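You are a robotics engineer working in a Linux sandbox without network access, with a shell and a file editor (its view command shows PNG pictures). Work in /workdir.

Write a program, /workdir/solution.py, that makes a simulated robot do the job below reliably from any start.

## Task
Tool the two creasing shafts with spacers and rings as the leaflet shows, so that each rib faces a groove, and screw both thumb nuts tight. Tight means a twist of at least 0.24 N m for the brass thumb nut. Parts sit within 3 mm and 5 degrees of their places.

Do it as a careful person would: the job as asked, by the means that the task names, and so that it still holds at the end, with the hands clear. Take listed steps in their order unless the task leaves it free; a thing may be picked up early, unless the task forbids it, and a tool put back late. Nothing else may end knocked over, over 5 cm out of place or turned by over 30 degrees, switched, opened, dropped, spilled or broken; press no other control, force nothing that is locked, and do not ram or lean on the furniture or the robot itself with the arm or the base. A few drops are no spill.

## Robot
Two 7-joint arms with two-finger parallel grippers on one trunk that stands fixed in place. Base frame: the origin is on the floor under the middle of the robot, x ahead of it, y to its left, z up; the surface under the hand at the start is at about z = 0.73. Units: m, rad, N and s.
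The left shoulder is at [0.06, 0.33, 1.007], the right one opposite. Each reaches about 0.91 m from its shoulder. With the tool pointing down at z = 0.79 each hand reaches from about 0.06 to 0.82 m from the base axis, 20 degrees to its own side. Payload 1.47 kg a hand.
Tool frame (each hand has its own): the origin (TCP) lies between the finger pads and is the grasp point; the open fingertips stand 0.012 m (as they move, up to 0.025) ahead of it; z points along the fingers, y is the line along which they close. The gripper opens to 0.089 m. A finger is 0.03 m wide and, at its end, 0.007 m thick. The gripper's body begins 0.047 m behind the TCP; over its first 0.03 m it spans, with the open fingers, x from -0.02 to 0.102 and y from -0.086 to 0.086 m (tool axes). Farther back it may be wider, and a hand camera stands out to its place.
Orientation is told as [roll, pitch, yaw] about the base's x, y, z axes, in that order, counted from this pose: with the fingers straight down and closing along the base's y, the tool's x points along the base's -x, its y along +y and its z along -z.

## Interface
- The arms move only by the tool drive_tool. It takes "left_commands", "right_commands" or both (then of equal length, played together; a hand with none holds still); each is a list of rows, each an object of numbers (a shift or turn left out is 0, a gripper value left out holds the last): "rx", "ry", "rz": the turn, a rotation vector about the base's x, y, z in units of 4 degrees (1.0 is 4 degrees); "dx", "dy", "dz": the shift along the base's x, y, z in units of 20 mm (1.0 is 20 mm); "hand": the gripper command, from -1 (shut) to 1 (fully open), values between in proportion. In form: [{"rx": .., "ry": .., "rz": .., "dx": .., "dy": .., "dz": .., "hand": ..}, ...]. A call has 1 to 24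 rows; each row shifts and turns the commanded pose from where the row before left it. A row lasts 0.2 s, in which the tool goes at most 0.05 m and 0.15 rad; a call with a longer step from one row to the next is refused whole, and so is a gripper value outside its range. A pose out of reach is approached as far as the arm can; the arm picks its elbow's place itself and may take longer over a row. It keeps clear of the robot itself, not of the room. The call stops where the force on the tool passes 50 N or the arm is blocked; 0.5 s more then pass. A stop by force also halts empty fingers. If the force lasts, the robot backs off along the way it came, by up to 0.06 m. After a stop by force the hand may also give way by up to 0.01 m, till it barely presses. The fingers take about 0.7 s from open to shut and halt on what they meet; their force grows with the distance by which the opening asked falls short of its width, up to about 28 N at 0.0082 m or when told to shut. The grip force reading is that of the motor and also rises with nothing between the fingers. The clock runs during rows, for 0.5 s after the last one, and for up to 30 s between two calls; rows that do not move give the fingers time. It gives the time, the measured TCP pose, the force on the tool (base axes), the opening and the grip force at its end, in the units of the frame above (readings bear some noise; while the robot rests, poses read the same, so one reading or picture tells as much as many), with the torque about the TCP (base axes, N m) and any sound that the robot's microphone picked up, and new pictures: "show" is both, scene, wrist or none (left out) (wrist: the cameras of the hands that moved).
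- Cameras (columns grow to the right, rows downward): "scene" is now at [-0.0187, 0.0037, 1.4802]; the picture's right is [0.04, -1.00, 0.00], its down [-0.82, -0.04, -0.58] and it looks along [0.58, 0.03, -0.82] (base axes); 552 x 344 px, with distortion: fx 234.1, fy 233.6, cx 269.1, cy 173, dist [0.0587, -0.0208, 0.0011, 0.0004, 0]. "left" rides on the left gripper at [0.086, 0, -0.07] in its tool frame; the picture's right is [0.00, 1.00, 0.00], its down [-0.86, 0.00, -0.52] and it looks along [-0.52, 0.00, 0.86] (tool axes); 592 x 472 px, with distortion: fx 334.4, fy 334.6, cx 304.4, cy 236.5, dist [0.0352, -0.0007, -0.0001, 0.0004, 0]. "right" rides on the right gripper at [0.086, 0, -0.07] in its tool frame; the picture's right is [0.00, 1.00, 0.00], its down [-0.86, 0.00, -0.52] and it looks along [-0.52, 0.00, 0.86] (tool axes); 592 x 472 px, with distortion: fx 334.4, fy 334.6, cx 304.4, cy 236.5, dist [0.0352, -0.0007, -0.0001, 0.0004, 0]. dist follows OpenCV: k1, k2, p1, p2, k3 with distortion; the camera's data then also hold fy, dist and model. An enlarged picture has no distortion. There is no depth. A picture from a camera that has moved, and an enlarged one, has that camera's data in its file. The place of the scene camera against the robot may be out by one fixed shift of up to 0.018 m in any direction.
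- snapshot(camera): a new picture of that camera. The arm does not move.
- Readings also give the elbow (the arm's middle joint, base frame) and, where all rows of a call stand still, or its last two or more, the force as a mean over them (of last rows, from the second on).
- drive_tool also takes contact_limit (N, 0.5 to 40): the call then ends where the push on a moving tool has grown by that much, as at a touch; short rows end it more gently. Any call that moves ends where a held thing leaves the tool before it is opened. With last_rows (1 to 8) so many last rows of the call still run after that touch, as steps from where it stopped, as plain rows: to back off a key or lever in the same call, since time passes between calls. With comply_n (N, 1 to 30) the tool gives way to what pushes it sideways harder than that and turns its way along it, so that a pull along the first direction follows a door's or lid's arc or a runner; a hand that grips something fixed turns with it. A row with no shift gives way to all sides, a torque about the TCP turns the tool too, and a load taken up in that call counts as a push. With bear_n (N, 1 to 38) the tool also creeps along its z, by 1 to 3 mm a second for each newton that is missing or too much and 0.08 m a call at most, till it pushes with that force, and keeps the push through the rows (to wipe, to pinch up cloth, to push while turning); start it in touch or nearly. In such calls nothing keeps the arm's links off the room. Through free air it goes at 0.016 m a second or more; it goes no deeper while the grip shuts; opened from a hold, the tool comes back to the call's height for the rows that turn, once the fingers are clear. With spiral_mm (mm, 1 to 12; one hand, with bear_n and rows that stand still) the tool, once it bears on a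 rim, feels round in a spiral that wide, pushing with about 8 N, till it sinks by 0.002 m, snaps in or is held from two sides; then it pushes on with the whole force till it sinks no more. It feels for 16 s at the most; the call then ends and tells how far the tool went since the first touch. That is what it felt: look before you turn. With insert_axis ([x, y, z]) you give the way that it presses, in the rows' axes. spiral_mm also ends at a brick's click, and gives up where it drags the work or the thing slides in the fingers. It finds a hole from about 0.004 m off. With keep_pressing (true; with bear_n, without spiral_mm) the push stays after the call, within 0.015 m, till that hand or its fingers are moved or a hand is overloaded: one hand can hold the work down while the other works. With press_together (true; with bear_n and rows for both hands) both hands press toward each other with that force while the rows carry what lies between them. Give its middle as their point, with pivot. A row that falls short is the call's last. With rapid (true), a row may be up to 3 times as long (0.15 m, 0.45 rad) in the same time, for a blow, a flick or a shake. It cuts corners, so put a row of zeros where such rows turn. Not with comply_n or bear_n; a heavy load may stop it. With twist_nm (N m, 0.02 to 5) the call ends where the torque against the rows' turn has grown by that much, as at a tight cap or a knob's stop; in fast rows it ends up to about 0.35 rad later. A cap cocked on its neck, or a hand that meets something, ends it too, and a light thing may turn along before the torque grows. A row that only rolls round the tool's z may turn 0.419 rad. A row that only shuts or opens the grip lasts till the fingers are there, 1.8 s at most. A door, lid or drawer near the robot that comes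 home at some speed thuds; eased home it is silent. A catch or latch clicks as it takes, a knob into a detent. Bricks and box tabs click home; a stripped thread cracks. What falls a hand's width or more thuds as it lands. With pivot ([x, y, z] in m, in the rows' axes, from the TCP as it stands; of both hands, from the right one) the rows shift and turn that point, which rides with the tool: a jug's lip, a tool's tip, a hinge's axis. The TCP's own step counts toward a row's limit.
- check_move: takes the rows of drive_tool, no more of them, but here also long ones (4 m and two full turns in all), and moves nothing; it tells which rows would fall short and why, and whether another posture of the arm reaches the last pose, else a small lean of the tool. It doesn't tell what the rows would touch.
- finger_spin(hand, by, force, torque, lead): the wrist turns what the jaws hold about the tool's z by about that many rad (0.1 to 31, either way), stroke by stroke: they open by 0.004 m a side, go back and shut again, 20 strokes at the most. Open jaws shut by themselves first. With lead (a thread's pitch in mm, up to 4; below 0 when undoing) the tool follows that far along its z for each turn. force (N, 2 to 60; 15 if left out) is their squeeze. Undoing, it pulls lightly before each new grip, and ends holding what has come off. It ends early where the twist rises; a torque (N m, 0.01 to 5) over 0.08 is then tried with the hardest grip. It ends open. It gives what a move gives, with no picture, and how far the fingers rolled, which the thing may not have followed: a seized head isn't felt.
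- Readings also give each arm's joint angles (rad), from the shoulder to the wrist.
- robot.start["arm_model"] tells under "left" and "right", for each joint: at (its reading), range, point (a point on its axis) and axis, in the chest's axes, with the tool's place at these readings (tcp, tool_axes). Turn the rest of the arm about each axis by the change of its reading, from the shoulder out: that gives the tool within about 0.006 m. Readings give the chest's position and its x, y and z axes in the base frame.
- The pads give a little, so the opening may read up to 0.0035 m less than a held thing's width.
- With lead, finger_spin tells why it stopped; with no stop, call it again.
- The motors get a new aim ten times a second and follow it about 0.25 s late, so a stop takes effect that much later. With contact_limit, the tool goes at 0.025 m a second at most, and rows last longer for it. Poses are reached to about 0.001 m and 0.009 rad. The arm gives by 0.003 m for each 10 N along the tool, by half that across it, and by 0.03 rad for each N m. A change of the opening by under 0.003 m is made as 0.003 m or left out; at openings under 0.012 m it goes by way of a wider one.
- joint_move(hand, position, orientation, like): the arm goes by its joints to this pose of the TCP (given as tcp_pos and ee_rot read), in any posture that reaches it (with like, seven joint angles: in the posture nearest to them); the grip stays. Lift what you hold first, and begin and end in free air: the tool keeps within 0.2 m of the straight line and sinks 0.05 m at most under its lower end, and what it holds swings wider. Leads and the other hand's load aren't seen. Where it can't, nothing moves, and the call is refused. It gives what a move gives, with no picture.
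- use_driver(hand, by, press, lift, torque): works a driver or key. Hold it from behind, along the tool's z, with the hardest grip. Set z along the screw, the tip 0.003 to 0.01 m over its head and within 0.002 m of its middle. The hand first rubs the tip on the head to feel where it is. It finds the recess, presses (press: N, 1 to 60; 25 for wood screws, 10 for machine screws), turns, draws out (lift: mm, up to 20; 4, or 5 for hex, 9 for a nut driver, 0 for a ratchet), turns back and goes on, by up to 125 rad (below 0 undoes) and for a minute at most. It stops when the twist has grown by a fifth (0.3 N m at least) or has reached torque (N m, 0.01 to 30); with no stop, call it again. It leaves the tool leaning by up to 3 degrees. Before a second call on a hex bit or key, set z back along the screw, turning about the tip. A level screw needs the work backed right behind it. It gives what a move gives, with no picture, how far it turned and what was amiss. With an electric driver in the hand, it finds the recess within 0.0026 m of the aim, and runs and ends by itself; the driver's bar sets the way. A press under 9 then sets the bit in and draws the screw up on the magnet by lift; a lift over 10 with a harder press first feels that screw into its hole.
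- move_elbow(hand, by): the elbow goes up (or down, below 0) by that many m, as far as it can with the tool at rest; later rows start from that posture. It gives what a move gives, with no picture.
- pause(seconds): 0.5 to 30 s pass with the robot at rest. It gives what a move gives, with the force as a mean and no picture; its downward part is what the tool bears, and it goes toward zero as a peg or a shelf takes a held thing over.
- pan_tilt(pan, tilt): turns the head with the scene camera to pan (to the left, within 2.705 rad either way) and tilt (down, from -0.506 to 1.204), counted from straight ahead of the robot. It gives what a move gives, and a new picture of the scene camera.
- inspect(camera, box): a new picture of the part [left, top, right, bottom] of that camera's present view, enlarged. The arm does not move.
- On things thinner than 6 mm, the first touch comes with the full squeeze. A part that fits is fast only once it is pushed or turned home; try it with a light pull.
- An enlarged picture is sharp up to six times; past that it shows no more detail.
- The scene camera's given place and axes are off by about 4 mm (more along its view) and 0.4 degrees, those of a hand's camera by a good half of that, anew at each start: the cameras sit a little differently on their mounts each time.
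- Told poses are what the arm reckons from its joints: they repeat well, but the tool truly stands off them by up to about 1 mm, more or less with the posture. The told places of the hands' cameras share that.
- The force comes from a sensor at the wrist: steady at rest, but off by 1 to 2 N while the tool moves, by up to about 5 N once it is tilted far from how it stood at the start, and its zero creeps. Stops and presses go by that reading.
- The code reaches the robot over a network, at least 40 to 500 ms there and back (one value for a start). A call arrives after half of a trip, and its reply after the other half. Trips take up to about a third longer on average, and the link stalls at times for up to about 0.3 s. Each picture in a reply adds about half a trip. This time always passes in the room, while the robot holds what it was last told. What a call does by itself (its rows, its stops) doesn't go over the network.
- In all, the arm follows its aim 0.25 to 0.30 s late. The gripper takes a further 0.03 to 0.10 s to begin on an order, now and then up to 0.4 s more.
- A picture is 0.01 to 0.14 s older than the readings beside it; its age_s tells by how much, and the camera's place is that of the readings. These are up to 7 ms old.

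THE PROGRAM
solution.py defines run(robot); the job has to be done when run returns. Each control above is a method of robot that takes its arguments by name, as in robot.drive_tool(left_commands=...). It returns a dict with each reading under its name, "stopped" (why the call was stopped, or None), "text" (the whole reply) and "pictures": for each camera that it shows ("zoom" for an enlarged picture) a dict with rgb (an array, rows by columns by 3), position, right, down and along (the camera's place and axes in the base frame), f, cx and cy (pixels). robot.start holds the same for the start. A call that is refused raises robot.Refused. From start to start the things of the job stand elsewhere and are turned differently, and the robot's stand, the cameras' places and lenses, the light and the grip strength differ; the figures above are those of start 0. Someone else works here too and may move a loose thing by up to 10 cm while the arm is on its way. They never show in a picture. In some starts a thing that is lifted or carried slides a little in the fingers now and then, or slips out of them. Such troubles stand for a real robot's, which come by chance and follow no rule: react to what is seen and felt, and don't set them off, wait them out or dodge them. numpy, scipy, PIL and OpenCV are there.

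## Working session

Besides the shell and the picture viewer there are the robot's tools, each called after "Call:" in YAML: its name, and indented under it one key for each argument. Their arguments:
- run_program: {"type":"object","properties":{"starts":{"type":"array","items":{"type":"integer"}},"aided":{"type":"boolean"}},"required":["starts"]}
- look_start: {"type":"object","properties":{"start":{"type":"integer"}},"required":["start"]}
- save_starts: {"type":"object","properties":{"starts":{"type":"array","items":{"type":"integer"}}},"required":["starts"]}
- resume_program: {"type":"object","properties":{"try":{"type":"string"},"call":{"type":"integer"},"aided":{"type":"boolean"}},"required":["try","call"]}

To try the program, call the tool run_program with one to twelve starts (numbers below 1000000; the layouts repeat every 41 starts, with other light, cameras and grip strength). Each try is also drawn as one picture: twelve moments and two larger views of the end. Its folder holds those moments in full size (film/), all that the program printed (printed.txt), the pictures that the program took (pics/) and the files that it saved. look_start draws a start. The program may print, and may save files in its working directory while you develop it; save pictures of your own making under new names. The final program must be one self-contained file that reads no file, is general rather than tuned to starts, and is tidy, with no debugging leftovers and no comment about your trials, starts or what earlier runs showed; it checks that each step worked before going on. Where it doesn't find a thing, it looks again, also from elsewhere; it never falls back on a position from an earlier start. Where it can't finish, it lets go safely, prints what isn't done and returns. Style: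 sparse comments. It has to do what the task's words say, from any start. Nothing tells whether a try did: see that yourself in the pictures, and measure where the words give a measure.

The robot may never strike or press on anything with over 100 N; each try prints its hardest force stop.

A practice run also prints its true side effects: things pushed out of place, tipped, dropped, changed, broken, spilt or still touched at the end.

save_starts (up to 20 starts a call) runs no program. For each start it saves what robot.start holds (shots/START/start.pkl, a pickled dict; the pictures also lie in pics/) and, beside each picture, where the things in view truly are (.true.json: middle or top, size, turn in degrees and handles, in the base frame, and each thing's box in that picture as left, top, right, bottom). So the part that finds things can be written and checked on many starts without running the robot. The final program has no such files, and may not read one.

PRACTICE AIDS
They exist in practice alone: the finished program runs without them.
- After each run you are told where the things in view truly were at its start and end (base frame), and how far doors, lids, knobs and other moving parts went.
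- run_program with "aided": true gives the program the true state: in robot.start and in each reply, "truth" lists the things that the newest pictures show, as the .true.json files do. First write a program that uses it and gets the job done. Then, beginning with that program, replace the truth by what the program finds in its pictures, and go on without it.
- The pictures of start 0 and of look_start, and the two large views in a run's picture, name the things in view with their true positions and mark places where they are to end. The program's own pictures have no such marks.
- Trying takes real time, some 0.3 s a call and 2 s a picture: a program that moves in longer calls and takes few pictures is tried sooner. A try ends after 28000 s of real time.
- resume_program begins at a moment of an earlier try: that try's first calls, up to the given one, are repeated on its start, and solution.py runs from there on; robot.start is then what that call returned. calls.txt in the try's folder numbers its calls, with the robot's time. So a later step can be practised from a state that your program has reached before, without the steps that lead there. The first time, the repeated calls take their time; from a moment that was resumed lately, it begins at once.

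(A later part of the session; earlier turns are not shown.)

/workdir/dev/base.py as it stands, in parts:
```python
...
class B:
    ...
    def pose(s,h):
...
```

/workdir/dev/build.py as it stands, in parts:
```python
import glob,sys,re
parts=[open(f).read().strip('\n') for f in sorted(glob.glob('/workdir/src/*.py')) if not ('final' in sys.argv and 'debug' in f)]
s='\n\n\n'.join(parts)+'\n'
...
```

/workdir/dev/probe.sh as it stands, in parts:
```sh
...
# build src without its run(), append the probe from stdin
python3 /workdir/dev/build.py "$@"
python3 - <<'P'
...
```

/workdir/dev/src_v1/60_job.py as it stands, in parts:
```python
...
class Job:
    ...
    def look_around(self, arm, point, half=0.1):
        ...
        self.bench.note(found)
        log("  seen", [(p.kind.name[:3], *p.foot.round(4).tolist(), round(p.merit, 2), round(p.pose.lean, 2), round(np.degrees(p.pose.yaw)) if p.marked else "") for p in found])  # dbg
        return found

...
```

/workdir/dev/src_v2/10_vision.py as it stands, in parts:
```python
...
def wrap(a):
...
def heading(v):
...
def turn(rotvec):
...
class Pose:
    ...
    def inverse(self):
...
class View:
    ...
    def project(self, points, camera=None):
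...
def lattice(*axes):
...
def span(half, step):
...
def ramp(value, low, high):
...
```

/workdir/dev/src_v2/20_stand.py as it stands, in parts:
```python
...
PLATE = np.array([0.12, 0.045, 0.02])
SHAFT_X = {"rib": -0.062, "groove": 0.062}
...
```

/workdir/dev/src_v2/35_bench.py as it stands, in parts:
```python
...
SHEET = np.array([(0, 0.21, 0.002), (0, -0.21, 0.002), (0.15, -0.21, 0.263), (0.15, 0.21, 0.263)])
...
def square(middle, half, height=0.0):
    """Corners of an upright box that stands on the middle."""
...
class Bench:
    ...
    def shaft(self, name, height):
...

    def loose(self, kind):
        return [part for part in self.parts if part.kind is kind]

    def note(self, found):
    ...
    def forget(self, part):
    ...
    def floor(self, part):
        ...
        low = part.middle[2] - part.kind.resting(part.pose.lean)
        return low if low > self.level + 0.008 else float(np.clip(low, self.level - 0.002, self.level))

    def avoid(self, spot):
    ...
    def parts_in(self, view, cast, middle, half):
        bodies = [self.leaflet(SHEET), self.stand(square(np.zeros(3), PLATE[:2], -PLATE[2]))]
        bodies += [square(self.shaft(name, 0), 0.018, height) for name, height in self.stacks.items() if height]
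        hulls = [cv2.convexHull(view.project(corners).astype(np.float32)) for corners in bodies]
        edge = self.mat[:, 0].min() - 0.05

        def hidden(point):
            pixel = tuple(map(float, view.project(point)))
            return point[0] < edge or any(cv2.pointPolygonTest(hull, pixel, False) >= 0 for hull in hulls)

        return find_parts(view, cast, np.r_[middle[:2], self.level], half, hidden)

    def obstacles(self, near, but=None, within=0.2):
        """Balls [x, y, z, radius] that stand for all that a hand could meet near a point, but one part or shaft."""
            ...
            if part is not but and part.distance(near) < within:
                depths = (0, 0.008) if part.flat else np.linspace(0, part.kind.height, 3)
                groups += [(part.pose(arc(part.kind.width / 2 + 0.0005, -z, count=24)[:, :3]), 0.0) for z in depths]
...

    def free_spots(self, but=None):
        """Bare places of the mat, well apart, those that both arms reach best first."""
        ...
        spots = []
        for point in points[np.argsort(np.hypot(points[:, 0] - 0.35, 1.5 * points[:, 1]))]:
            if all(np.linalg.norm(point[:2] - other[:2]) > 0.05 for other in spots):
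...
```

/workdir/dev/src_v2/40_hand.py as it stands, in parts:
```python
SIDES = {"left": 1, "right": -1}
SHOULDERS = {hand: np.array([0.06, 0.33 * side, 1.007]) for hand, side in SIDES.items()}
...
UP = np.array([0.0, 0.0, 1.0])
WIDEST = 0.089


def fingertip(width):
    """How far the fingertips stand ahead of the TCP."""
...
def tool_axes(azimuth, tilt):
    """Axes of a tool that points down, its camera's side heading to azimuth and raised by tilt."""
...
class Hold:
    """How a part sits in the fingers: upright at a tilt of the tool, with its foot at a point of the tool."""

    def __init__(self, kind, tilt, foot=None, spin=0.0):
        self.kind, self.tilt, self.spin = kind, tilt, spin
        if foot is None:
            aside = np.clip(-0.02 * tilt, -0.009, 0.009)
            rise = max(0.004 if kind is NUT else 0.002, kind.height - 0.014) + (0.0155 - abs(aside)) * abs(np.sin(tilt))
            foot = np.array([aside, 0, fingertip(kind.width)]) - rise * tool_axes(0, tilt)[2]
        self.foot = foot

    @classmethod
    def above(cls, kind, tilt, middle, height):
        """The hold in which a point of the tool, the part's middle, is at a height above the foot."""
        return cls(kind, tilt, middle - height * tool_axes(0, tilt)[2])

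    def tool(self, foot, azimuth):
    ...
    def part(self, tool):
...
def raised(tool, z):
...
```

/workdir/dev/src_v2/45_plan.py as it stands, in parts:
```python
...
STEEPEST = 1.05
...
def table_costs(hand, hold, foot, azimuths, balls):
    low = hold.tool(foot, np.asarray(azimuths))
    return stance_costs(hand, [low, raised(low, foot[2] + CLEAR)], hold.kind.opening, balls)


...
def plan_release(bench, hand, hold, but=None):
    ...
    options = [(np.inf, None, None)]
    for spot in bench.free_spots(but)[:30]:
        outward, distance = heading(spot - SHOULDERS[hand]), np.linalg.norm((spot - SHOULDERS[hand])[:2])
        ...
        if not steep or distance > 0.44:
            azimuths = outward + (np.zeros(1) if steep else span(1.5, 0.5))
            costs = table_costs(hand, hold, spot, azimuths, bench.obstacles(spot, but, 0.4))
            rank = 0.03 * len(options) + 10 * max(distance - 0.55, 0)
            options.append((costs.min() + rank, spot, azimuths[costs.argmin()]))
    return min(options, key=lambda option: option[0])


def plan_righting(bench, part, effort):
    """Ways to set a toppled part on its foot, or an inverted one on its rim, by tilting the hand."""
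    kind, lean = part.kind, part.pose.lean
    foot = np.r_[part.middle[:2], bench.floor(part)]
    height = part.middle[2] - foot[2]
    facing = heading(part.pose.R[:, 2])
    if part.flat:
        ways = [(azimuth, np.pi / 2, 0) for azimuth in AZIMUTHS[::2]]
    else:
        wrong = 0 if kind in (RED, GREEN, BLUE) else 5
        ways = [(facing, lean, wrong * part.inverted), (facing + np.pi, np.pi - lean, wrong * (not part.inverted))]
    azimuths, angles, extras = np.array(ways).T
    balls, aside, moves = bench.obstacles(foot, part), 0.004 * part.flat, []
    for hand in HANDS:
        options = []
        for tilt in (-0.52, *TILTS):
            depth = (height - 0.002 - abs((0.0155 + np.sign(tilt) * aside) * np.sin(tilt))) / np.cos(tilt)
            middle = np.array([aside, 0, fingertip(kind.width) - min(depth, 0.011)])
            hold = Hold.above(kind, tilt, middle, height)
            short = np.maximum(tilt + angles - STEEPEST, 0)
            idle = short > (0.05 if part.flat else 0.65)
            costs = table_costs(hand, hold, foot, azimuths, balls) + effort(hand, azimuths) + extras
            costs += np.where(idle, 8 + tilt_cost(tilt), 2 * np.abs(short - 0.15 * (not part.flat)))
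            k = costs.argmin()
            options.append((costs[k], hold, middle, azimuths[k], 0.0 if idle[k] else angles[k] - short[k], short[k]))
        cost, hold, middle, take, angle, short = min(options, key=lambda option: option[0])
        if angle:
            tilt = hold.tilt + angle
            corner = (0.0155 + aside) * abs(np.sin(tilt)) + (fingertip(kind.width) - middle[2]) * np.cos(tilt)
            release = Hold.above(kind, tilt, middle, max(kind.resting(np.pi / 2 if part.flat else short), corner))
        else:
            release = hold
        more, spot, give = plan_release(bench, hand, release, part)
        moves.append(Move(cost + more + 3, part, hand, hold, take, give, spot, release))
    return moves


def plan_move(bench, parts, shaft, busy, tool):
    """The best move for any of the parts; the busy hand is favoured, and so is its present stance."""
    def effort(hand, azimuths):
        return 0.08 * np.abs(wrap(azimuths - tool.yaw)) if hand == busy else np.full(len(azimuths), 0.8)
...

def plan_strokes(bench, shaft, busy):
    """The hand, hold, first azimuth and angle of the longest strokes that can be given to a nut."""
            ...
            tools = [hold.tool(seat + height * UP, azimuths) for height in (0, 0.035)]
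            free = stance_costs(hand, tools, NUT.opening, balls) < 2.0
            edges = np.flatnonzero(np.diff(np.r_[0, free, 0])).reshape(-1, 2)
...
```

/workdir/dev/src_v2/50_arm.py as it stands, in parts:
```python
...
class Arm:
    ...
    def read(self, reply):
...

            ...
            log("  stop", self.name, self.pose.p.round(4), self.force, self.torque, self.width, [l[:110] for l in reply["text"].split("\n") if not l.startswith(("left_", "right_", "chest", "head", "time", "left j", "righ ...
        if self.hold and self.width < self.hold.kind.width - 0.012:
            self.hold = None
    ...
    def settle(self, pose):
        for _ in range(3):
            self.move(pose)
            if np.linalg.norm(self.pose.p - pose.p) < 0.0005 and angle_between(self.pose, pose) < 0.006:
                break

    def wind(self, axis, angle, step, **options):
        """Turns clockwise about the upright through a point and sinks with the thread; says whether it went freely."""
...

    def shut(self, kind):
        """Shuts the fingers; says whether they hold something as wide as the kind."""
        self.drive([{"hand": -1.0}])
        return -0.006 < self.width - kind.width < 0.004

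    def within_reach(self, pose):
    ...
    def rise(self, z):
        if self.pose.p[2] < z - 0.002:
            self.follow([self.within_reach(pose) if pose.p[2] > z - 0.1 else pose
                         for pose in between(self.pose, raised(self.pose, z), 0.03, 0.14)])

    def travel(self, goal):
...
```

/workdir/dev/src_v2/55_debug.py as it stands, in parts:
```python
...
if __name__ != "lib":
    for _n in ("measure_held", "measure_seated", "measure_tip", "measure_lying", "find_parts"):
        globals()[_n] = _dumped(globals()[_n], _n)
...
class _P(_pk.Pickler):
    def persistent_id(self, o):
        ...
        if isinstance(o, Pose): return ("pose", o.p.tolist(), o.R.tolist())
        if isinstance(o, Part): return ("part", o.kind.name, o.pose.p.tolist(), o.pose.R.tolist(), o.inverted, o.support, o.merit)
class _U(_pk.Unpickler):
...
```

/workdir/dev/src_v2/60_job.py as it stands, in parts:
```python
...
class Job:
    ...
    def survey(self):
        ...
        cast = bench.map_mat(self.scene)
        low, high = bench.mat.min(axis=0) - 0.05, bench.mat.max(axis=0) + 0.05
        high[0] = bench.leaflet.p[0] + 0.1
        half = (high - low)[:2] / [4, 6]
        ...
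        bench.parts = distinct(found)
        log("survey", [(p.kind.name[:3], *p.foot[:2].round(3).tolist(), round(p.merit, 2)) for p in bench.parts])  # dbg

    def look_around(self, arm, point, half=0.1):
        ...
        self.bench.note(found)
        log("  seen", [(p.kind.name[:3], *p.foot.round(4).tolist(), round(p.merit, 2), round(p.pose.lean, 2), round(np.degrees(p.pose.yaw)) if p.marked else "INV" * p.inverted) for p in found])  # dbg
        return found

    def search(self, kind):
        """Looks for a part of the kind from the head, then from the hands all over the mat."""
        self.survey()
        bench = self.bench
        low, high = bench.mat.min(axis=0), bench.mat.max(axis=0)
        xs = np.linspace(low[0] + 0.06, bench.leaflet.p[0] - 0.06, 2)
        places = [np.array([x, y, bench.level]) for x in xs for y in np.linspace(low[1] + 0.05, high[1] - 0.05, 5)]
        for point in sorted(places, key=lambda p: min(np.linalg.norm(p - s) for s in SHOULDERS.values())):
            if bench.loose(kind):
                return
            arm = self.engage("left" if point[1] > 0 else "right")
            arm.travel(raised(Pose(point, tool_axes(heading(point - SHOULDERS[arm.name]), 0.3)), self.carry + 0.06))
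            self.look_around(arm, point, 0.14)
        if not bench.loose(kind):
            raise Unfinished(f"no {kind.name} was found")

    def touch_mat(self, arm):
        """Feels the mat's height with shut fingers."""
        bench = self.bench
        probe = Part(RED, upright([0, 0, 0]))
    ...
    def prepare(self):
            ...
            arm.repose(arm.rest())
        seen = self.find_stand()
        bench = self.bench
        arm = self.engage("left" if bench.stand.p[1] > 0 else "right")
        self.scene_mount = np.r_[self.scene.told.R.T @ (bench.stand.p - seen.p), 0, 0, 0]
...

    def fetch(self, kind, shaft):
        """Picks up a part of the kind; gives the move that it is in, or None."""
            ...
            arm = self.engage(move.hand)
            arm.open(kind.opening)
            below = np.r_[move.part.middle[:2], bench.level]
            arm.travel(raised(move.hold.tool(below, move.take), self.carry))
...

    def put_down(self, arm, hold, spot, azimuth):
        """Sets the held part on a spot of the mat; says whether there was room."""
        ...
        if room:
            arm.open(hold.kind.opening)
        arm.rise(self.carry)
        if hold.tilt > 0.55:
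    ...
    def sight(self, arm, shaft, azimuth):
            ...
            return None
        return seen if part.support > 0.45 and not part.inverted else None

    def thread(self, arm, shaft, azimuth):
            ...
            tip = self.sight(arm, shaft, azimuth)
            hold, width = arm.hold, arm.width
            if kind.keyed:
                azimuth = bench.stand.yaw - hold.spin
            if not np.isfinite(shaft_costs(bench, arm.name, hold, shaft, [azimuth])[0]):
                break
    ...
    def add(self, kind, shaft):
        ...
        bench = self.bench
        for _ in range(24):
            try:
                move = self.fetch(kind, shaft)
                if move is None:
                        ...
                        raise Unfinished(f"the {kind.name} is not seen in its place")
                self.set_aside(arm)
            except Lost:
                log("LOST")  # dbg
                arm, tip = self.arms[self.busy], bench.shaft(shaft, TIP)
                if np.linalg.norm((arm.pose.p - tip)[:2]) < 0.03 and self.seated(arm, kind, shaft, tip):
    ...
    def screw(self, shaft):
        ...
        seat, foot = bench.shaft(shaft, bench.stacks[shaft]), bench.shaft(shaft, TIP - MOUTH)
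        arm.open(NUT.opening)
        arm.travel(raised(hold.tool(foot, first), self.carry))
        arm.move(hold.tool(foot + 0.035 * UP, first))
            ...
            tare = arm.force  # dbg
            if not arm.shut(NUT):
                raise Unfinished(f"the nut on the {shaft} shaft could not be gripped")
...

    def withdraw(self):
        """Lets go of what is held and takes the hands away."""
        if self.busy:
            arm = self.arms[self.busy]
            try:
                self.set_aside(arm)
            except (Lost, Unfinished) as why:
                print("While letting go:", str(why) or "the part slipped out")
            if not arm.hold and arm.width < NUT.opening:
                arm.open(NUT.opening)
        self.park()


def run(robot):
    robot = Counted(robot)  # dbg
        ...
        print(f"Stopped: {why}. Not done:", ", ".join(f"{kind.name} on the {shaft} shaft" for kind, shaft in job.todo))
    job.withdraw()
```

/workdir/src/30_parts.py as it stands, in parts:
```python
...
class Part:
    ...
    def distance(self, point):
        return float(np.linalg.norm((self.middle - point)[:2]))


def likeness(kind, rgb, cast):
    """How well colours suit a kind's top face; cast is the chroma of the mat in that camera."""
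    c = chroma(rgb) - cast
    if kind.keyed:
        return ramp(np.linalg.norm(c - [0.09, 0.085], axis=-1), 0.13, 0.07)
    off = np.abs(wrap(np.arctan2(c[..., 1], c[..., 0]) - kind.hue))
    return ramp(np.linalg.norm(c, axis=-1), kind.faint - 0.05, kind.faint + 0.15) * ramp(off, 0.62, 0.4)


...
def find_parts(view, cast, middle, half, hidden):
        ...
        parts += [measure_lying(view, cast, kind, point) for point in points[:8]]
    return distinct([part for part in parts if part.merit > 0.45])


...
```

```bash
cd /workdir && python3 - <<'E'
def edit(p, pairs):
    p='/workdir/src/'+p; s=open(p).read()
    for a,b in pairs:
        assert s.count(a)==1,(p,a,s.count(a))
        s=s.replace(a,b)
    open(p,'w').write(s)

edit('35_bench.py',[
('''        return low if low > self.level + 0.008 else float(np.clip(low, self.level - 0.002, self.level))
''','''        return low if low > self.level + 0.008 else self.level
'''),
('''        bodies = [self.leaflet(SHEET), self.stand(square(np.zeros(3), PLATE[:2], -PLATE[2]))]
        bodies += [square(self.shaft(name, 0), 0.018, height) for name, height in self.stacks.items() if height]
        hulls = [cv2.convexHull(view.project(corners).astype(np.float32)) for corners in bodies]
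        edge = self.mat[:, 0].min() - 0.05

        def hidden(point):
            pixel = tuple(map(float, view.project(point)))
            return point[0] < edge or any(cv2.pointPolygonTest(hull, pixel, False) >= 0 for hull in hulls)

        return find_parts(view, cast, np.r_[middle[:2], self.level], half, hidden)
''','''        """The loose parts within half of a point; kinds that may have fallen are looked for in any pose."""
        bodies = [self.stand(square(np.zeros(3), PLATE[:2], -PLATE[2])), self.leaflet(SHEET)]
        bodies += [square(self.shaft(name, 0), 0.018, height) for name, height in self.stacks.items() if height]
        plate, *tall = (cv2.convexHull(view.project(corners).astype(np.float32)) for corners in bodies)
        middle, edge = np.r_[middle[:2], self.level], self.mat[:, 0].min() - 0.05

        def hidden(point, hulls):
            pixel = tuple(map(float, view.project(point)))
            return point[0] < edge or any(cv2.pointPolygonTest(hull, pixel, False) >= 0 for hull in hulls)

        found = find_parts(view, cast, middle, half, lambda point: hidden(point, [plate, *tall]))
        plain = [part for part in found if part.merit > 0.75]
        for kind in self.strays:
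            points = [point for point in spot_strays(view, cast, kind, middle, half)
                      if not hidden(point, tall) and all(part.distance(point) > 0.027 for part in plain)]
            for point in points[:5]:
                for floor in (self.level, self.stand.p[2])[:1 + hidden(point, [plate])]:
                    found.append(measure_stray(view, cast, kind, point, floor))
        return distinct([part for part in found if part.merit > 0.45 and not hidden(part.middle, tall)])
'''),
('''                depths = (0, 0.008) if part.flat''','''                depths = (0, 0.008) if part.upright'''),
])
edit('30_parts.py',[
('''    return distinct([part for part in parts if part.merit > 0.45])
''','''    return parts
'''),
])
edit('40_hand.py',[
('''    def __init__(self, kind, tilt, foot=None, spin=0.0):
        self.kind, self.tilt, self.spin = kind, tilt, spin
        if foot is None:
            aside = np.clip(-0.02 * tilt, -0.009, 0.009)
            rise = max(0.004 if kind is NUT else 0.002, kind.height - 0.014) + (0.0155 - abs(aside)) * abs(np.sin(tilt))
''','''    def __init__(self, kind, tilt, foot=None, spin=0.0, width=None):
        self.kind, self.tilt, self.spin, self.width = kind, tilt, spin, width or kind.width
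        self.opening = self.width + 0.016
        if foot is None:
            aside = np.clip(-0.02 * tilt, -0.009, 0.009)
            rise = max(0.004 if kind is NUT else SPARE, kind.height - 0.014) + (0.0155 - abs(aside)) * abs(np.sin(tilt))
'''),
('''    def above(cls, kind, tilt, middle, height):
        """The hold in which a point of the tool, the part's middle, is at a height above the foot."""
        return cls(kind, tilt, middle - height * tool_axes(0, tilt)[2])
''','''    def above(cls, kind, tilt, middle, height, width):
        """The hold in which a point of the tool, the part's middle, is at a height above the foot."""
        return cls(kind, tilt, middle - height * tool_axes(0, tilt)[2], width=width)
'''),
('''WIDEST = 0.089
''','''WIDEST = 0.089
SPARE = 0.003  # between the fingertips and what a part lies on
'''),
])
s=open('/workdir/src/45_plan.py').read()
a=s.index('def plan_righting'); b=s.index('def plan_strokes')
s=s[:a]+'''def plan_righting(bench, part, effort):
    """Ways to set a toppled part on its foot, or an inverted nut on its rim, by tilting the hand.

    Where the hand cannot tilt far enough, it takes the part as it lies to a better spot.
    """
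    kind, lean, facing = part.kind, part.pose.lean, heading(part.axis)
    foot = np.r_[part.middle[:2], bench.floor(part)]
    height, aside = part.middle[2] - foot[2], 0.004 * part.flat
    if part.flat:
        ways = [(azimuth, np.pi / 2, kind.width, 0) for azimuth in AZIMUTHS[::2]]
    else:
        ways = [(facing, lean, kind.width, 0), (facing + np.pi, np.pi - lean, kind.width, 6 * (kind is NUT))]
    if abs(part.axis[2]) < 0.3:
        ways += [(facing + side * np.pi / 2, np.pi, kind.height, 1) for side in (-1, 1)]
    balls, moves = bench.obstacles(foot, part), []
    for hand, (take, angle, width, extra) in itertools.product(HANDS, ways):
        options = []
        for tilt in (-0.52, *TILTS):
            depth = (height - SPARE - abs((0.0155 + np.sign(tilt) * aside) * np.sin(tilt))) / np.cos(tilt)
            middle = np.array([aside, 0, fingertip(width) - min(depth, 0.011)])
            hold = release = Hold.above(kind, tilt, middle, height, width)
            cost = table_costs(hand, hold, foot, [take], balls)[0] + effort(hand, np.array([take]))[0] + extra + 3
            short = max(tilt + angle - STEEPEST, 0)
            if short < (0.05 if part.flat else 0.65):
                steep = tilt + angle - short
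                corner = (0.0155 + aside) * abs(np.sin(steep)) + min(depth, 0.011) * np.cos(steep)
                drop = max(kind.resting(np.pi / 2 if part.flat else short), corner)
                release = Hold.above(kind, steep, middle, drop, width)
            cost += 8 + tilt_cost(tilt) if release is hold else 2 * abs(short - 0.15 * (not part.flat))
            options.append(Move(cost, part, hand, hold, take, None, None, release))
        moves.append(min(options, key=lambda move: move.cost))
    moves = [move for move in sorted(moves, key=lambda move: move.cost)[:5] if np.isfinite(move.cost)]
    for move in moves:
        more, move.spot, move.give = plan_release(bench, move.hand, move.release, part)
        move.cost += more
    return moves


def plan_move(bench, parts, shaft, busy, tool, whim):
    """The best move for any of the parts; the busy hand and its stance are favoured, and whim varies the choice."""
    def effort(hand, azimuths):
        cost = 0.08 * np.abs(wrap(azimuths - tool.yaw)) if hand == busy else 0.8
        return cost + min(0.4 * whim, 1.5) * np.cos(azimuths - 2.4 * whim) ** 2

    def rank(move):
        hemmed_in = min(move.part.distance(bench.shaft(name, 0)) for name in SHAFT_X) < 0.1
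        return move.cost + 0.5 * move.part.distance(tool.p) - 6 * hemmed_in

    moves = [move for part in parts if not part.upright for move in plan_righting(bench, part, effort)]
    for detour in (False, True):
        moves += [move for part in parts if part.upright for move in plan_part(bench, part, shaft, effort, detour)]
        best = min((move for move in moves if np.isfinite(move.cost)), key=rank, default=None)
        if best and best.cost < 4.0:
            break
    return best


'''+s[b:]
s=s.replace('hold.kind.opening','hold.opening').replace('NUT.opening','hold.opening')
open('/workdir/src/45_plan.py','w').write(s)
open('/workdir/src/00_head.py','w').write('''import itertools

import cv2
import numpy as np
from scipy.spatial.transform import Rotation
''')
E
cat dev/t4.py; cat dev/lay.py
```

```text
from lib import *
import time,sys
K={k.name:k for k in KINDS}; K['brass thumb nut']=NUT
LF={0:(.684,.06),1:(.793,-.043),2:(.827,-.105),3:(.779,-.107),4:(.83,-.0),5:(.768,-.087),6:(.677,.008),7:(.821,-.041),8:(.787,.014),9:(.767,-.051),10:(.636,-.048),11:(.767,.026),12:(.76,.141),13:(.671,-.048),14:(.727,.003),15:(.725,-.049),16:(.715,-.04),17:(.584,-.202),18:(.624,-.049),19:(.782,.059),20:(.88,.037),21:(.851,.076),22:(.795,-.013),23:(.761,-.051),24:(.738,-.1),25:(.766,-.048),26:(.83,-.046),27:(.853,.021),28:(.823,.009),29:(.677,-.092),30:(.764,-.124),31:(.826,-.046),32:(.719,-.052),33:(.721,.05),34:(.737,.109),35:(.826,-.036),36:(.749,.015),37:(.75,0),38:(.734,-.108),39:(.827,.145)}
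def bench_of(s):
    T=truth(s); b=Bench(); b.level=0.736
    st=[t for t in T if 'stand' in t['name']][0]
    b.stand=upright([*st['centre'][:2],0.756],np.radians(st['yaw'])); b.leaflet=upright([LF[s][0]-0.01,LF[s][1],0.736])
    b.parts=[Part(K[t['name']],upright([*t['centre'][:2],0.736+K[t['name']].height],np.radians(t['yaw']))) for t in T if t['name'] in K]
    g=b.leaflet(lattice(np.arange(-0.33,0.1,0.015),span(0.36,0.015),[0]))
    for p in b.parts: g=g[np.linalg.norm(g[:,:2]-p.pose.p[:2],axis=1)>0.06]
    b.open_mat=g
    return b
if __name__=='__main__':
  for s in range(int(sys.argv[1]),int(sys.argv[2])):
    b=bench_of(s); busy=None; tool=Pose([.4,0,1]); out=[]; t0=time.time(); nut=b.loose(NUT)
    for step in (RED,0,GREEN,0,BLUE,0,RED,NUT):
        for shaft in SHAFT_X:
            kind=step or {'rib':RIB,'groove':GROOVE}[shaft]
            if kind is NUT and not b.loose(kind): b.parts+=nut
            for n in range(4):
                if not b.loose(kind): out.append('?'); break
                m=plan_move(b,b.loose(kind),shaft,busy,tool)
                if m is None: out.append('FAIL:'+kind.name); break
                busy=m.hand; b.forget(m.part)
                out.append(f"{m.hand[0]}{np.degrees(m.hold.tilt):.0f}{'>' if m.spot is not None else ''}"+(f'({m.cost:.1f})' if m.cost>4.5 else ''))
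                if m.spot is None: tool=m.hold.hover(b.shaft(shaft,TIP),m.give); break
                tool=m.hold.tool(m.spot,m.give); b.parts.append(Part(kind,upright(m.spot+kind.height*UP,m.part.pose.yaw+m.give-m.take)))
            if kind is NUT:
                q=plan_strokes(b,shaft,busy); out.append('FAIL:strokes' if q is None else f'[{q[0][0]} {q[1].tilt} {q[3]:.1f}]')
            b.stacks[shaft]+=kind.height
    print(s,' '.join(out),f'{time.time()-t0:.0f}s',flush=True)
import numpy as np,json
def truth(s):
    T={}
    for c in ('scene','left','right'):
        for t in json.load(open(f'/workdir/shots/{s}/pics/000_{c}.true.json'))['things']:
            T[(t['name'],tuple(t['centre']))]=t
    return list(T.values())
```

```bash
cd /workdir && cat > dev/ed.py <<'E'
def edit(p, pairs):
    p='/workdir/src/'+p; s=open(p).read()
    for a,b in pairs:
        assert s.count(a)==1,(p,a,s.count(a))
        s=s.replace(a,b)
    open(p,'w').write(s)
def swap(p,start,end,new):
    p='/workdir/src/'+p; s=open(p).read()
    assert s.count(start)==1,(p,start,s.count(start))
    a=s.index(start); b=s.index(end,a) if end else len(s)
    open(p,'w').write(s[:a]+new+s[b:])
E
python3 - <<'E'
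import sys; sys.path.insert(0,'/workdir/dev')
from ed import *
edit('30_parts.py',[('''        return float(np.linalg.norm((self.middle - point)[:2]))
''','''        return float(np.linalg.norm((self.middle - point)[:2]))

    def turn_from(self, other):
        """The turn about the upright from another sight of the part; infinite if that showed another pose."""
        agree = self.axis @ other.axis
        if (agree if self.kind is NUT else abs(agree)) < 0.93 or (self.flat, self.marked) != (other.flat, other.marked):
            return np.inf
        if self.flat:
            return wrap(self.pose.yaw - other.pose.yaw) * self.marked
        return wrap(2 * (heading(self.axis) - heading(other.axis))) / 2
''')])
edit('50_arm.py',[
('''        if self.hold and self.width < self.hold.kind.width - 0.012:''','''        if self.hold and self.width < 0.7 * self.hold.width:'''),
('''    def shut(self, kind):
        """Shuts the fingers; says whether they hold something as wide as the kind."""
        self.drive([{"hand": -1.0}])
        return -0.006 < self.width - kind.width < 0.004
''','''    def shut(self, width):
        """Shuts the fingers; says whether they hold something of that width."""
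        if not self.drive([{"hand": -1.0}]):
            self.drive([{"dz": 0.1}, {"hand": -1.0}])
        return -0.006 < self.width - width < 0.004
'''),
('''        if self.pose.p[2] < z - 0.002:
            self.follow([self.within_reach(pose) if pose.p[2] > z - 0.1 else pose
                         for pose in between(self.pose, raised(self.pose, z), 0.03, 0.14)])
''','''        for _ in range(3):
            way = between(self.pose, raised(self.pose, z), 0.03, 0.14)
            if self.pose.p[2] > z - 0.002 or self.follow([self.within_reach(p) if p.p[2] > z - 0.1 else p for p in way]):
                return
        raise Unfinished(f"the {self.name} hand is caught")
''')])
swap('60_job.py','    def search(self, kind):','    def touch_mat','''    def search(self, kind):
        """Looks for a part of the kind from the head, then from the hands all over the mat."""
        bench = self.bench
        bench.strays.add(kind)
        self.survey()
        low, high = bench.mat.min(axis=0), bench.mat.max(axis=0)
        xs, ys = np.linspace(low[0] + 0.07, bench.leaflet.p[0] - 0.03, 2), np.linspace(high[1], low[1], 6)
        places = [np.array([x, y, bench.level]) for row, y in enumerate(ys) for x in xs[::-1 if row % 2 else 1]]
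        for roll, point in itertools.product((0.0, 1.6), places):
            if bench.loose(kind):
                return
            arm = self.engage("left" if point[1] > 0 else "right")
            azimuth = heading(point - SHOULDERS[arm.name]) - roll * SIDES[arm.name]
            arm.travel(raised(Pose(point, tool_axes(azimuth, 0.3)), self.carry + 0.06))
            self.look_around(arm, point, 0.14)
        if not bench.loose(kind):
            raise Unfinished(f"no {kind.name} was found")

''')
swap('60_job.py','    def fetch(self, kind, shaft):','    def put_down','''    def fetch(self, kind, shaft, failures):
        """Picks up a part of the kind; gives the move that it is in, or None."""
        bench, seen = self.bench, []
        for attempt in range(8):
            if not bench.loose(kind):
                self.search(kind)
            whim = max(failures + attempt // 3 - 1, 0)
            move = plan_move(bench, bench.loose(kind), shaft, self.busy, self.arms[self.busy or "left"].pose, whim)
            if move is None:
                self.survey()
                return None
            log("plan", kind.name, shaft, move.hand, move.part.middle.round(3), "tilt", move.hold.tilt, "w", move.hold.width, "az", round(move.take, 2), round(move.give, 2), "spot", move.spot, "release", move.release and round(move.release.tilt, 2), "cost", round(move.cost, 1))  # dbg
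            arm = self.engage(move.hand)
            arm.open(move.hold.opening)
            below = np.r_[move.part.middle[:2], bench.level]
            arm.travel(raised(move.hold.tool(below, move.take), self.carry))
            bench.forget(move.part)
            if move.part in seen:
                taken = self.grasp(arm, move)
                arm.rise(self.carry)
                if taken:
                    return move
            seen = [part for part in bench.parts if part.distance(below) < 0.015] or self.look_around(arm, below)
        return None

    def grasp(self, arm, move):
        """Goes down, looks at the part once more from close by and takes it; says whether it is held."""
        part, hold, kind = move.part, move.hold, move.part.kind
        floor = self.bench.floor(part)
        tool = hold.tool(np.r_[part.middle[:2], floor], move.take)
        arm.move(raised(tool, floor + CLEAR + 0.04))
        if not arm.feel(Pose(tool.p + 0.05 * UP, tool.R), 10):
            return False
        view = arm.look(square(part.middle - 0.02 * UP, 0.04, 0.04))
        if part.flat:
            again = measure_lying(view, arm.cast, kind, part.middle + kind.height / 2 * UP)
        else:
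            again = measure_stray(view, arm.cast, kind, part.middle, floor)
        turned = again.turn_from(part)
        log("  close", ((again.middle - part.middle) * 1000).round(1), round(again.support, 2), round(again.pose.lean, 2), np.degrees(turned).round(1))  # dbg
        if again.support < 0.5:
            return False
        if abs(turned) > 0.15:
            self.bench.note([again])
            return False
        move.give += turned * (move.spot is not None and part.upright)
        tool = hold.tool(np.r_[again.middle[:2], floor], move.take + turned)
        arm.move(Pose(tool.p + 0.035 * UP, tool.R))
        if not arm.feel(tool, 5, 0.004) and arm.pose.p[2] > tool.p[2] + 0.004:
            return False
        if not arm.shut(hold.width):
            log("  empty", arm.width)  # dbg
            arm.open(hold.opening)
            self.bench.strays.add(kind)
            return False
        foot = arm.pose.inverse()(np.r_[again.middle[:2], again.foot[2] if again.upright else floor])
        arm.hold = Hold(kind, hold.tilt, foot * [1, 0, 1], again.pose.yaw - arm.pose.yaw, hold.width)
        log("  held", arm.width, (hold.foot * 1000).round(1), (foot * 1000).round(1))  # dbg
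        return True

''')
edit('60_job.py',[
('''        low, high = bench.mat.min(axis=0) - 0.05, bench.mat.max(axis=0) + 0.05
''','''        beyond = np.array([0.05, 0.14 if bench.strays else 0.05, 0])
        low, high = bench.mat.min(axis=0) - beyond, bench.mat.max(axis=0) + beyond
'''),
('''round(np.degrees(p.pose.yaw)) if p.marked else "INV" * p.inverted)''','''round(np.degrees(p.pose.yaw)) if p.marked else "")'''),
('''[(p.kind.name[:3], *p.foot[:2].round(3).tolist(), round(p.merit, 2)) for p in bench.parts]''','''[(p.kind.name[:3], *p.middle[:2].round(3).tolist(), round(p.merit, 2), *([] if p.upright else [round(p.pose.lean, 2)])) for p in bench.parts]'''),
('''            arm.open(hold.kind.opening)
''','''            arm.open(hold.opening)
'''),
('''        arm.open(kind.opening)
        self.look_around(arm, below, 0.13)''','''        arm.open(WIDEST)
        self.look_around(arm, below, 0.13)'''),
('''                return
        self.find_stand()
''','''                return
        self.set_aside(arm)
        self.find_stand()
'''),
('''        return seen if part.support > 0.45 and not part.inverted else None''','''        return seen if part.support > 0.45 and part.upright and part.marked == hold.kind.keyed else None'''),
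('''            hold, width = arm.hold, arm.width
''','''            hold, width = arm.hold, arm.width
            if not hold:
                break
'''),
('''        for _ in range(24):
            try:
                move = self.fetch(kind, shaft)''','''        for failures in range(24):
            try:
                move = self.fetch(kind, shaft, failures)'''),
('''        arm.open(NUT.opening)
        arm.travel(raised(hold.tool(foot, first), self.carry))''','''        arm.open(hold.opening)
        arm.travel(raised(hold.tool(foot, first), self.carry))'''),
('''arm.shut(NUT)''','''arm.shut(NUT.width)'''),
])
swap('60_job.py','    def withdraw(self):','def run(robot)','''    def withdraw(self):
        """Lets go of what is held and takes the hands away."""
        if self.busy:
            arm = self.arms[self.busy]
            if not arm.hold:
                arm.open(max(arm.width, NUT.width + 0.012))
            with contextlib.suppress(Lost):
                self.set_aside(arm)
        self.park()


''')
edit('60_job.py',[('''    job.withdraw()
''','''    try:
        job.withdraw()
    except (Unfinished, robot.Refused) as why:
        print(f"The hand could not be taken away: {why}.")
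''')])
edit('00_head.py',[('import itertools','import contextlib\nimport itertools')])
edit('55_debug.py',[('o.inverted','o.marked'),('"measure_lying", "find_parts"','"measure_stray", "find_parts"')])
E
sed -i 's/m=plan_move(b,b.loose(kind),shaft,busy,tool)/m=plan_move(b,b.loose(kind),shaft,busy,tool,0)/' dev/t4.py
grep -n "opening\|inverted" src/*.py | grep -v "hold.opening\|self.opening"; python3 dev/build.py
cat > dev/t7.py <<'E'
from t4 import *
rng=np.random.default_rng(int(sys.argv[1]))
for s in range(int(sys.argv[1]),int(sys.argv[2])):
    out=[]
    for trial in range(8):
        b=bench_of(s)
        order=[RED,RED,RIB,GROOVE,GREEN,GREEN,RIB,GROOVE,BLUE,BLUE,RIB,GROOVE,RED,RED,NUT]
        k=rng.integers(len(order))
        for i,kind in enumerate(order[:k]):
            if b.loose(kind): b.forget(b.loose(kind)[rng.integers(len(b.loose(kind)))])
            b.stacks[['rib','groove'][i%2]]+=kind.height
        kind=order[k]; shaft=['rib','groove'][k%2]
        if not b.loose(kind): continue
        old=b.loose(kind)[0]; b.forget(old)
        g=b.leaflet(lattice(np.arange(-0.33,0.1,0.015),span(0.36,0.015),[0]))
        for _ in range(100):
            c=old.middle+np.r_[rng.normal(0,0.025,2),0]
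            if all(p.distance(c)>0.05 for p in b.parts) and np.max(np.abs(b.stand.inverse()(c)[:2])-PLATE[:2])>0.025 and (b.leaflet.inverse()(c)[0]<-0.025 or abs(b.leaflet.inverse()(c)[1])>0.24): break
        for p in b.parts: g=g[np.linalg.norm(g[:,:2]-p.pose.p[:2],axis=1)>0.06]
        b.open_mat=g
        lean=np.pi if kind is NUT and rng.random()<0.5 else np.pi/2
        def make(c,az,lean):
            R=turn([0,0,az])@turn([0,lean,0]); return Part(kind,Pose(np.r_[c[:2],0.736+kind.resting(lean)]+R[:,2]*kind.height/2,R))
        part=make(c,rng.uniform(0,2*np.pi),lean); log_=f'{kind.name[:3]}{k}:'
        for n in range(5):
            b.parts.append(part)
            m=plan_move(b,[part],shaft,None,Pose([.4,0,1]),0)
            if m is None:
                log_+=f'FAIL(d={min(np.linalg.norm((part.middle-S)[:2]) for S in SHOULDERS.values()):.2f} lf={b.leaflet.inverse()(part.middle)[:2].round(2)} st={b.stand.inverse()(part.middle)[:2].round(2)})'; break
            b.forget(part)
            t0=m.hold.tool(part.middle,m.take); t1=m.release.tool(m.spot,m.give)
            axis=t1.R@t0.R.T@part.axis
            log_+=('F' if m.hold.width!=kind.width else 'c' if m.release is m.hold else 'R')+f'{m.cost:.0f}'
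            l=np.arccos(axis[2])
            if l<0.7 or (l>np.pi-0.7 and kind is not NUT): break
            part=make(m.spot,heading(axis),np.pi if l>np.pi-0.7 else np.pi/2)
        else: log_+='LOOP'
        out.append(log_)
    print(s,' '.join(out),flush=True)
E
cd dev; (python3 t7.py 0 20 > /tmp/a.txt &  python3 t7.py 20 40 > /tmp/b.txt; wait); cat /tmp/a.txt /tmp/b.txt
```

```text
src/45_plan.py:104:    """Ways to set a toppled part on its foot, or an inverted nut on its rim, by tilting the hand.
1823 lines
0 red12:R6 red12:R4 red12:R6 rib6:R6 gre5:R4 gre5:R4 red13:F16R4 red13:R4
1 red0:R5 blu8:R5 gro11:R4 red13:R4 rib6:R4 gro11:R4 gre5:R5 red13:R4
2 rib2:R4 red0:R6 gro7:R4 rib6:R4 gro3:R4 blu8:R4 blu8:R4 red12:R4
3 red0:R4 red12:R4 rib2:F13R4 gre5:R4 red13:R4 gre5:R4 gro7:R4 gre5:R4
4 gro7:R4 gre5:F13R4 gro7:R4 red0:R5 rib2:R5 gro3:R4 gro11:R4 gre5:R4
5 red13:R4 blu8:R4 rib10:R5 gro3:R4 red13:R4 gre4:R5 red12:R4 rib10:R4
6 rib10:R5 thu14:R4R10R4R10R4LOOP rib2:R4 blu8:R4 blu9:R4 rib2:R4 rib10:R4 rib6:R4
7 blu8:R4 red13:R4 red12:R4 gro11:R4 gre5:R4 blu8:R4 red1:R4 gro3:R4
8 gre4:R4 blu9:R4 gre5:R4 rib10:R5 rib10:R4 rib2:R4 gro11:R4 red12:R4
9 blu8:F17R4 blu9:R4 gro3:R5 blu8:R4 red0:R4 gro7:R5 gro7:F14R4 rib6:R4
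10 thu14:R4R11R4R11R4LOOP rib2:R5 gro3:R6 gre4:R4 blu9:R4 thu14:R4R11R4R11R4LOOP rib6:R4 gre4:R4
11 gro11:R4 thu14:R4 rib10:R4 red0:F13R4 red13:F13R4 gre4:R4 rib2:F13R4 rib10:R4
12 rib6:R4 rib6:R4 gre5:R5 red13:R4 gro7:R4 red13:R4 blu8:R4 red12:R4
13 rib6:R4 thu14:R4 red13:F13R4 rib10:R4 blu9:R4 gro11:R4 gro7:R4 red0:R4
14 gro3:R4 red13:R4 gro7:R6 red13:R4 gro3:R4 gre5:R4 thu14:R4R4 rib10:R4
15 gro3:R4 red12:R4 rib6:R4 gro3:R4 red1:F33R4 red13:R5 gro11:R4 gre4:R4
16 red12:R4 blu9:R4 red12:R4 blu9:R4 blu8:R4 red1:R4 red12:R4 gre5:R4
17 rib10:R5 red0:R7 red0:R5 rib2:F14F13F13F13F13LOOP rib10:R4 rib10:R4 gre5:F13R6 red1:R5
18 rib10:R4 red13:R4 gre4:R6 blu9:R4 gro11:R5 gre5:R5 gre5:R5 rib6:R4
19 gro3:R5 red1:R4 thu14:R10R4R4 rib2:R4 blu9:R4 rib6:R4 blu8:R4 gro3:R5
20 red13:R4 red13:R5 red13:F15R4 rib6:R4 gro3:R4 red1:F13R4 gre5:R5 rib6:R4
21 gro11:F14R4 blu8:R4 red13:R4 red1:R4 thu14:R4R5 gro7:R4 gro3:R4 rib6:R4
22 red0:R5 red1:R8 gre5:R4 rib10:R4 thu14:R4R6 red1:F13R4 rib6:R4 red13:R4
23 gre5:R4 blu8:R4 blu9:R4 gro3:R4 blu8:R4 gre4:R4 gre5:R4 red0:R5
24 red13:R4 gro7:R5 blu9:R4 rib6:R4 rib10:R4 blu8:R4 red0:R4 blu9:R4
25 blu9:R4 red13:F14R4 gro11:R4 blu9:R4 rib6:R4 gro7:R4 rib6:R5 rib10:R4
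26 red0:R4 gro3:R7 red0:R4 gre4:R4 blu9:R4 gre5:R4 thu14:R4R4 red0:F13R4
27 rib6:R4 rib10:R4 gro11:R4 red13:R5 blu9:R4 rib2:R4 rib6:R4 gro7:R4
28 gro11:R4 red13:F14R4 red0:R4 red0:R4 rib10:R4 gro3:R4 gro7:R4 red0:F13R4
29 gre4:R4 red13:R4 red0:R4 thu14:R4R4 rib2:R4 rib2:R4 rib2:R4 gro7:R4
30 red13:R4 blu8:F13R4 blu8:R4 gro11:R4 red1:R4 blu8:R4 rib6:R4 gro7:R4
31 blu9:R4 red1:R4 red0:R4 red0:R4 gre4:R4 red0:R4 red0:R4 gro7:R4
32 gro7:R7 gre4:R4 blu9:R4 rib6:R4 red0:R4 blu9:R4 rib2:R4 red13:R4
33 gro3:R4 rib6:R4 red12:c13R4 red1:c15R4 blu8:R4 red13:R4 red12:R4 thu14:R4R4
34 gro7:R4 rib10:F13R4 red12:R4 gre4:R4 gro7:R4 gro7:R4 red1:R4 rib2:R5
35 thu14:R4 gre5:R4 rib6:R4 thu14:R4R10R4R10R4LOOP rib10:R4 rib6:R4 thu14:R4R10R4R10R4LOOP blu8:F17R4
36 gro11:R4 red0:R7 gro3:R5 gro11:R4 gro11:R4 red13:R6 gre5:R4 blu8:R5
37 gro11:R4 red13:R5 gre4:R4 red13:R4 gro3:R5 gro7:F13R4 rib10:R4 gro11:R5
38 red12:R4 gro7:R5 rib10:R4 thu14:R6R4 gro3:R5 gre4:R4 gre5:R4 gro11:R4
39 blu8:F13R4 gro7:R4 gre5:R4 red0:R4 gro3:R5 blu8:F13R4 gre5:R4 red1:R5
```

```bash
cd /workdir/dev && sed -e "s/^            b.forget(part)$/            b.forget(part)\n            if s in (6,17) and n>0 and k in (14,2): print('   ',s,part.middle.round(3),round(heading(part.axis),2),m.hand,round(m.take,2),m.hold.tilt,m.spot.round(3),round(m.give,2),[(q.hand[0],round(q.take,2),q.hold.tilt,round(q.release.tilt,2),round(q.cost,1)) for q in plan_righting(b,part,lambda h,a:0*a)],len(b.free_spots()))/" t7.py > t7d.py && python3 t7d.py 0 18 | grep "^    "
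```

```text
    6 [0.472 0.098 0.753] -0.51 right 2.63 -0.38 [ 0.517 -0.142  0.736] 0.39 [('r', 2.63, -0.38, 1.05, np.float64(9.3)), ('l', 1.06, 0.0, 0.0, np.float64(12.0)), ('r', 1.06, 0.0, 0.0, np.float64(12.0)), ('l', -0.51, 0.5, 0.5, np.float64(12.5)), ('r', -0.51, 0.5, 0.5, np.float64(12.5))] 58
    6 [ 0.517 -0.142  0.744] -2.75 left 3.14 -0.52 [0.472 0.098 0.736] -0.51 [('l', np.float64(3.14), -0.52, 1.05, np.float64(3.1)), ('l', np.float64(3.53), -0.52, 1.05, np.float64(3.1)), ('l', np.float64(3.93), -0.52, 1.05, np.float64(3.1)), ('r', np.float64(4.32), -0.52, 1.05, np.float64(3.3)), ('r', np.float64(4.71), -0.52, 1.05, np.float64(3.3))] 58
    6 [0.472 0.098 0.753] -0.51 right 2.63 -0.38 [ 0.517 -0.142  0.736] 0.39 [('r', 2.63, -0.38, 1.05, np.float64(9.3)), ('l', 1.06, 0.0, 0.0, np.float64(12.0)), ('r', 1.06, 0.0, 0.0, np.float64(12.0)), ('l', -0.51, 0.5, 0.5, np.float64(12.5)), ('r', -0.51, 0.5, 0.5, np.float64(12.5))] 58
    6 [ 0.517 -0.142  0.744] -2.75 left 3.14 -0.52 [0.472 0.098 0.736] -0.51 [('l', np.float64(3.14), -0.52, 1.05, np.float64(3.1)), ('l', np.float64(3.53), -0.52, 1.05, np.float64(3.1)), ('l', np.float64(3.93), -0.52, 1.05, np.float64(3.1)), ('r', np.float64(4.32), -0.52, 1.05, np.float64(3.3)), ('r', np.float64(4.71), -0.52, 1.05, np.float64(3.3))] 58
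    17 [0.379 0.008 0.759] 0.89 left -0.69 0.0 [0.379 0.008 0.736] -2.29 [('l', 0.89, -0.38, 1.05, np.float64(23.0)), ('r', 0.89, -0.38, 1.05, np.float64(23.1)), ('l', 4.03, -0.12, 1.05, np.float64(23.5)), ('l', -0.69, 0.0, 0.0, np.float64(12.0)), ('r', -0.69, 0.0, 0.0, np.float64(12.0))] 37
    17 [0.379 0.008 0.759] -0.72 left -2.29 0.0 [0.379 0.008 0.736] -2.29 [('r', 2.42, -0.38, 1.05, np.float64(24.9)), ('l', -0.72, -0.12, 1.05, np.float64(25.3)), ('r', -0.72, -0.12, 1.05, np.float64(25.4)), ('l', -2.29, 0.0, 0.0, np.float64(12.0)), ('l', 0.85, 0.0, 0.0, np.float64(12.0))] 37
    17 [0.379 0.008 0.759] -0.72 left -2.29 0.0 [0.379 0.008 0.736] -2.29 [('r', 2.42, -0.38, 1.05, np.float64(24.9)), ('l', -0.72, -0.12, 1.05, np.float64(25.3)), ('r', -0.72, -0.12, 1.05, np.float64(25.4)), ('l', -2.29, 0.0, 0.0, np.float64(12.0)), ('l', 0.85, 0.0, 0.0, np.float64(12.0))] 37
    17 [0.379 0.008 0.759] -0.72 left -2.29 0.0 [0.379 0.008 0.736] -2.29 [('r', 2.42, -0.38, 1.05, np.float64(24.9)), ('l', -0.72, -0.12, 1.05, np.float64(25.3)), ('r', -0.72, -0.12, 1.05, np.float64(25.4)), ('l', -2.29, 0.0, 0.0, np.float64(12.0)), ('l', 0.85, 0.0, 0.0, np.float64(12.0))] 37
```

```bash
cd /workdir && python3 - <<'E'
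import sys; sys.path.insert(0,'/workdir/dev')
from ed import *
edit('45_plan.py',[
('''    for spot in bench.free_spots(but)[:30]:''','''    for spot in bench.free_spots(but)[:40]:'''),
('''(np.zeros(1) if steep else span(1.5, 0.5))
            costs = table_costs(hand, hold, spot, azimuths, bench.obstacles(spot, but, 0.4))
            rank = 0.03 * len(options) + 10 * max(distance - 0.55, 0)
''','''(span(0.4, 0.2) if steep else span(1.5, 0.5))
            costs = table_costs(hand, hold, spot, azimuths, bench.obstacles(spot, but, 0.4))
            costs += 2 * steep * np.abs(azimuths - outward)
            rank = 0.03 * len(options) + 10 * max(distance - 0.55, 0) + 2 * (bench.from_shafts(spot) < 0.145)
'''),
('''def plan_righting(bench, part, effort):''','''def plan_righting(bench, part, effort, whim):'''),
('''        ways = [(azimuth, np.pi / 2, kind.width, 0) for azimuth in AZIMUTHS[::2]]''','''        ways = [(azimuth, np.pi / 2, kind.width) for azimuth in AZIMUTHS[::2]]'''),
('''        ways = [(facing, lean, kind.width, 0), (facing + np.pi, np.pi - lean, kind.width, 6 * (kind is NUT))]''','''        ways = [(facing, lean, kind.width), (facing + np.pi, np.pi if kind is NUT else np.pi - lean, kind.width)]'''),
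('''np.pi, kind.height, 1) for side''','''np.pi, kind.height) for side'''),
('''(take, angle, width, extra) in''','''(take, angle, width) in'''),
('''[0] + extra + 3''','''[0] + 3'''),
('''            cost += 8 + tilt_cost(tilt) if''','''            cost += 8 + 5 * whim + tilt_cost(tilt) if'''),
('''plan_righting(bench, part, effort)]''','''plan_righting(bench, part, effort, whim)]'''),
('''        hemmed_in = min(move.part.distance(bench.shaft(name, 0)) for name in SHAFT_X) < 0.1
        return move.cost + 0.5 * move.part.distance(tool.p) - 6 * hemmed_in
''','''        return move.cost + 0.5 * move.part.distance(tool.p) - 6 * (bench.from_shafts(move.part.middle) < 0.1)
'''),
])
edit('35_bench.py',[('''    def loose(self, kind):''','''    def from_shafts(self, point):
        return min(np.linalg.norm((self.shaft(name, 0) - point)[:2]) for name in SHAFT_X)

    def loose(self, kind):'''),
('''        for point in points[np.argsort(np.hypot(points[:, 0] - 0.35, 1.5 * points[:, 1]))]:''','''        brink = ramp(points[:, 0] - self.mat[:, 0].min(), 0.09, 0.04)
        for point in points[np.argsort(np.hypot(points[:, 0] - 0.35, 1.5 * points[:, 1]) + 0.12 * brink)]:''')])
E
cd dev; sed -i 's/    b.open_mat=g$/    b.open_mat=g; b.mat=b.leaflet(lattice(np.arange(-0.365,0.1,0.015),span(0.39,0.015),[0]))/' t4.py
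sed -i -e 's/Pose(\[.4,0,1\]),0)/Pose([.4,0,1]),max(n-1,0))/' -e 's/k=rng.integers(len(order))/k=min(14,rng.integers(len(order)+6))/' t7.py
(python3 t7.py 0 20 > /tmp/a.txt &  python3 t7.py 20 40 > /tmp/b.txt; wait); cat /tmp/a.txt /tmp/b.txt | tr ' ' '\n' | grep : | grep -v ":R[0-9]$" | tr '\n' ' '
```

```text
red13:F14R4 thu14:R4R5 gre4:F14R5 thu14:R4R5 thu14:c12R4 thu14:R4R4 thu14:R4R4 thu14:R4R4 thu14:R4R5 thu14:F14R4 thu14:F13R4 thu14:F13R5 thu14:R4R4 rib10:F13R4 thu14:R4R4 thu14:R4R5 thu14:R4R5 thu14:R4R5 thu14:R4R5 gro7:F13R4 thu14:R4R4 red1:F13R6 thu14:R4R4 red0:F13R6 thu14:R4R4 thu14:R4R4 thu14:R4R4 thu14:R4R4 thu14:R4R4 thu14:R4R4 thu14:R4R4 thu14:R4R4 thu14:R4R4 thu14:R4R4 gro3:F14R4 gro3:F13R5 gro3:F13R5 thu14:R4R4 thu14:R4R4 thu14:R4R5 gro11:F14R4 red13:c14R4 rib10:F14R5 gro11:F13R4 thu14:R4R4 gro3:F13R5 gro11:F12R4 thu14:R4R4 thu14:R4R4 red12:F12R4 thu14:R4R4 thu14:R4R4 blu9:F14R5 thu14:R4R4 thu14:R4R4 gro11:F32R4 thu14:R4R4 thu14:R4R4 thu14:R4R4 thu14:R4R4 thu14:R4R4 thu14:R4R4 gro7:F12R5 thu14:R4R4 thu14:R4R4 thu14:R4R4 thu14:R4R4 gro3:F12R4 thu14:R4R4 gre5:F14R5 thu14:R4R4 thu14:R4R4 thu14:R4R4 thu14:R4R4 gro7:F13R4 thu14:R4R5 thu14:R4R4 
```

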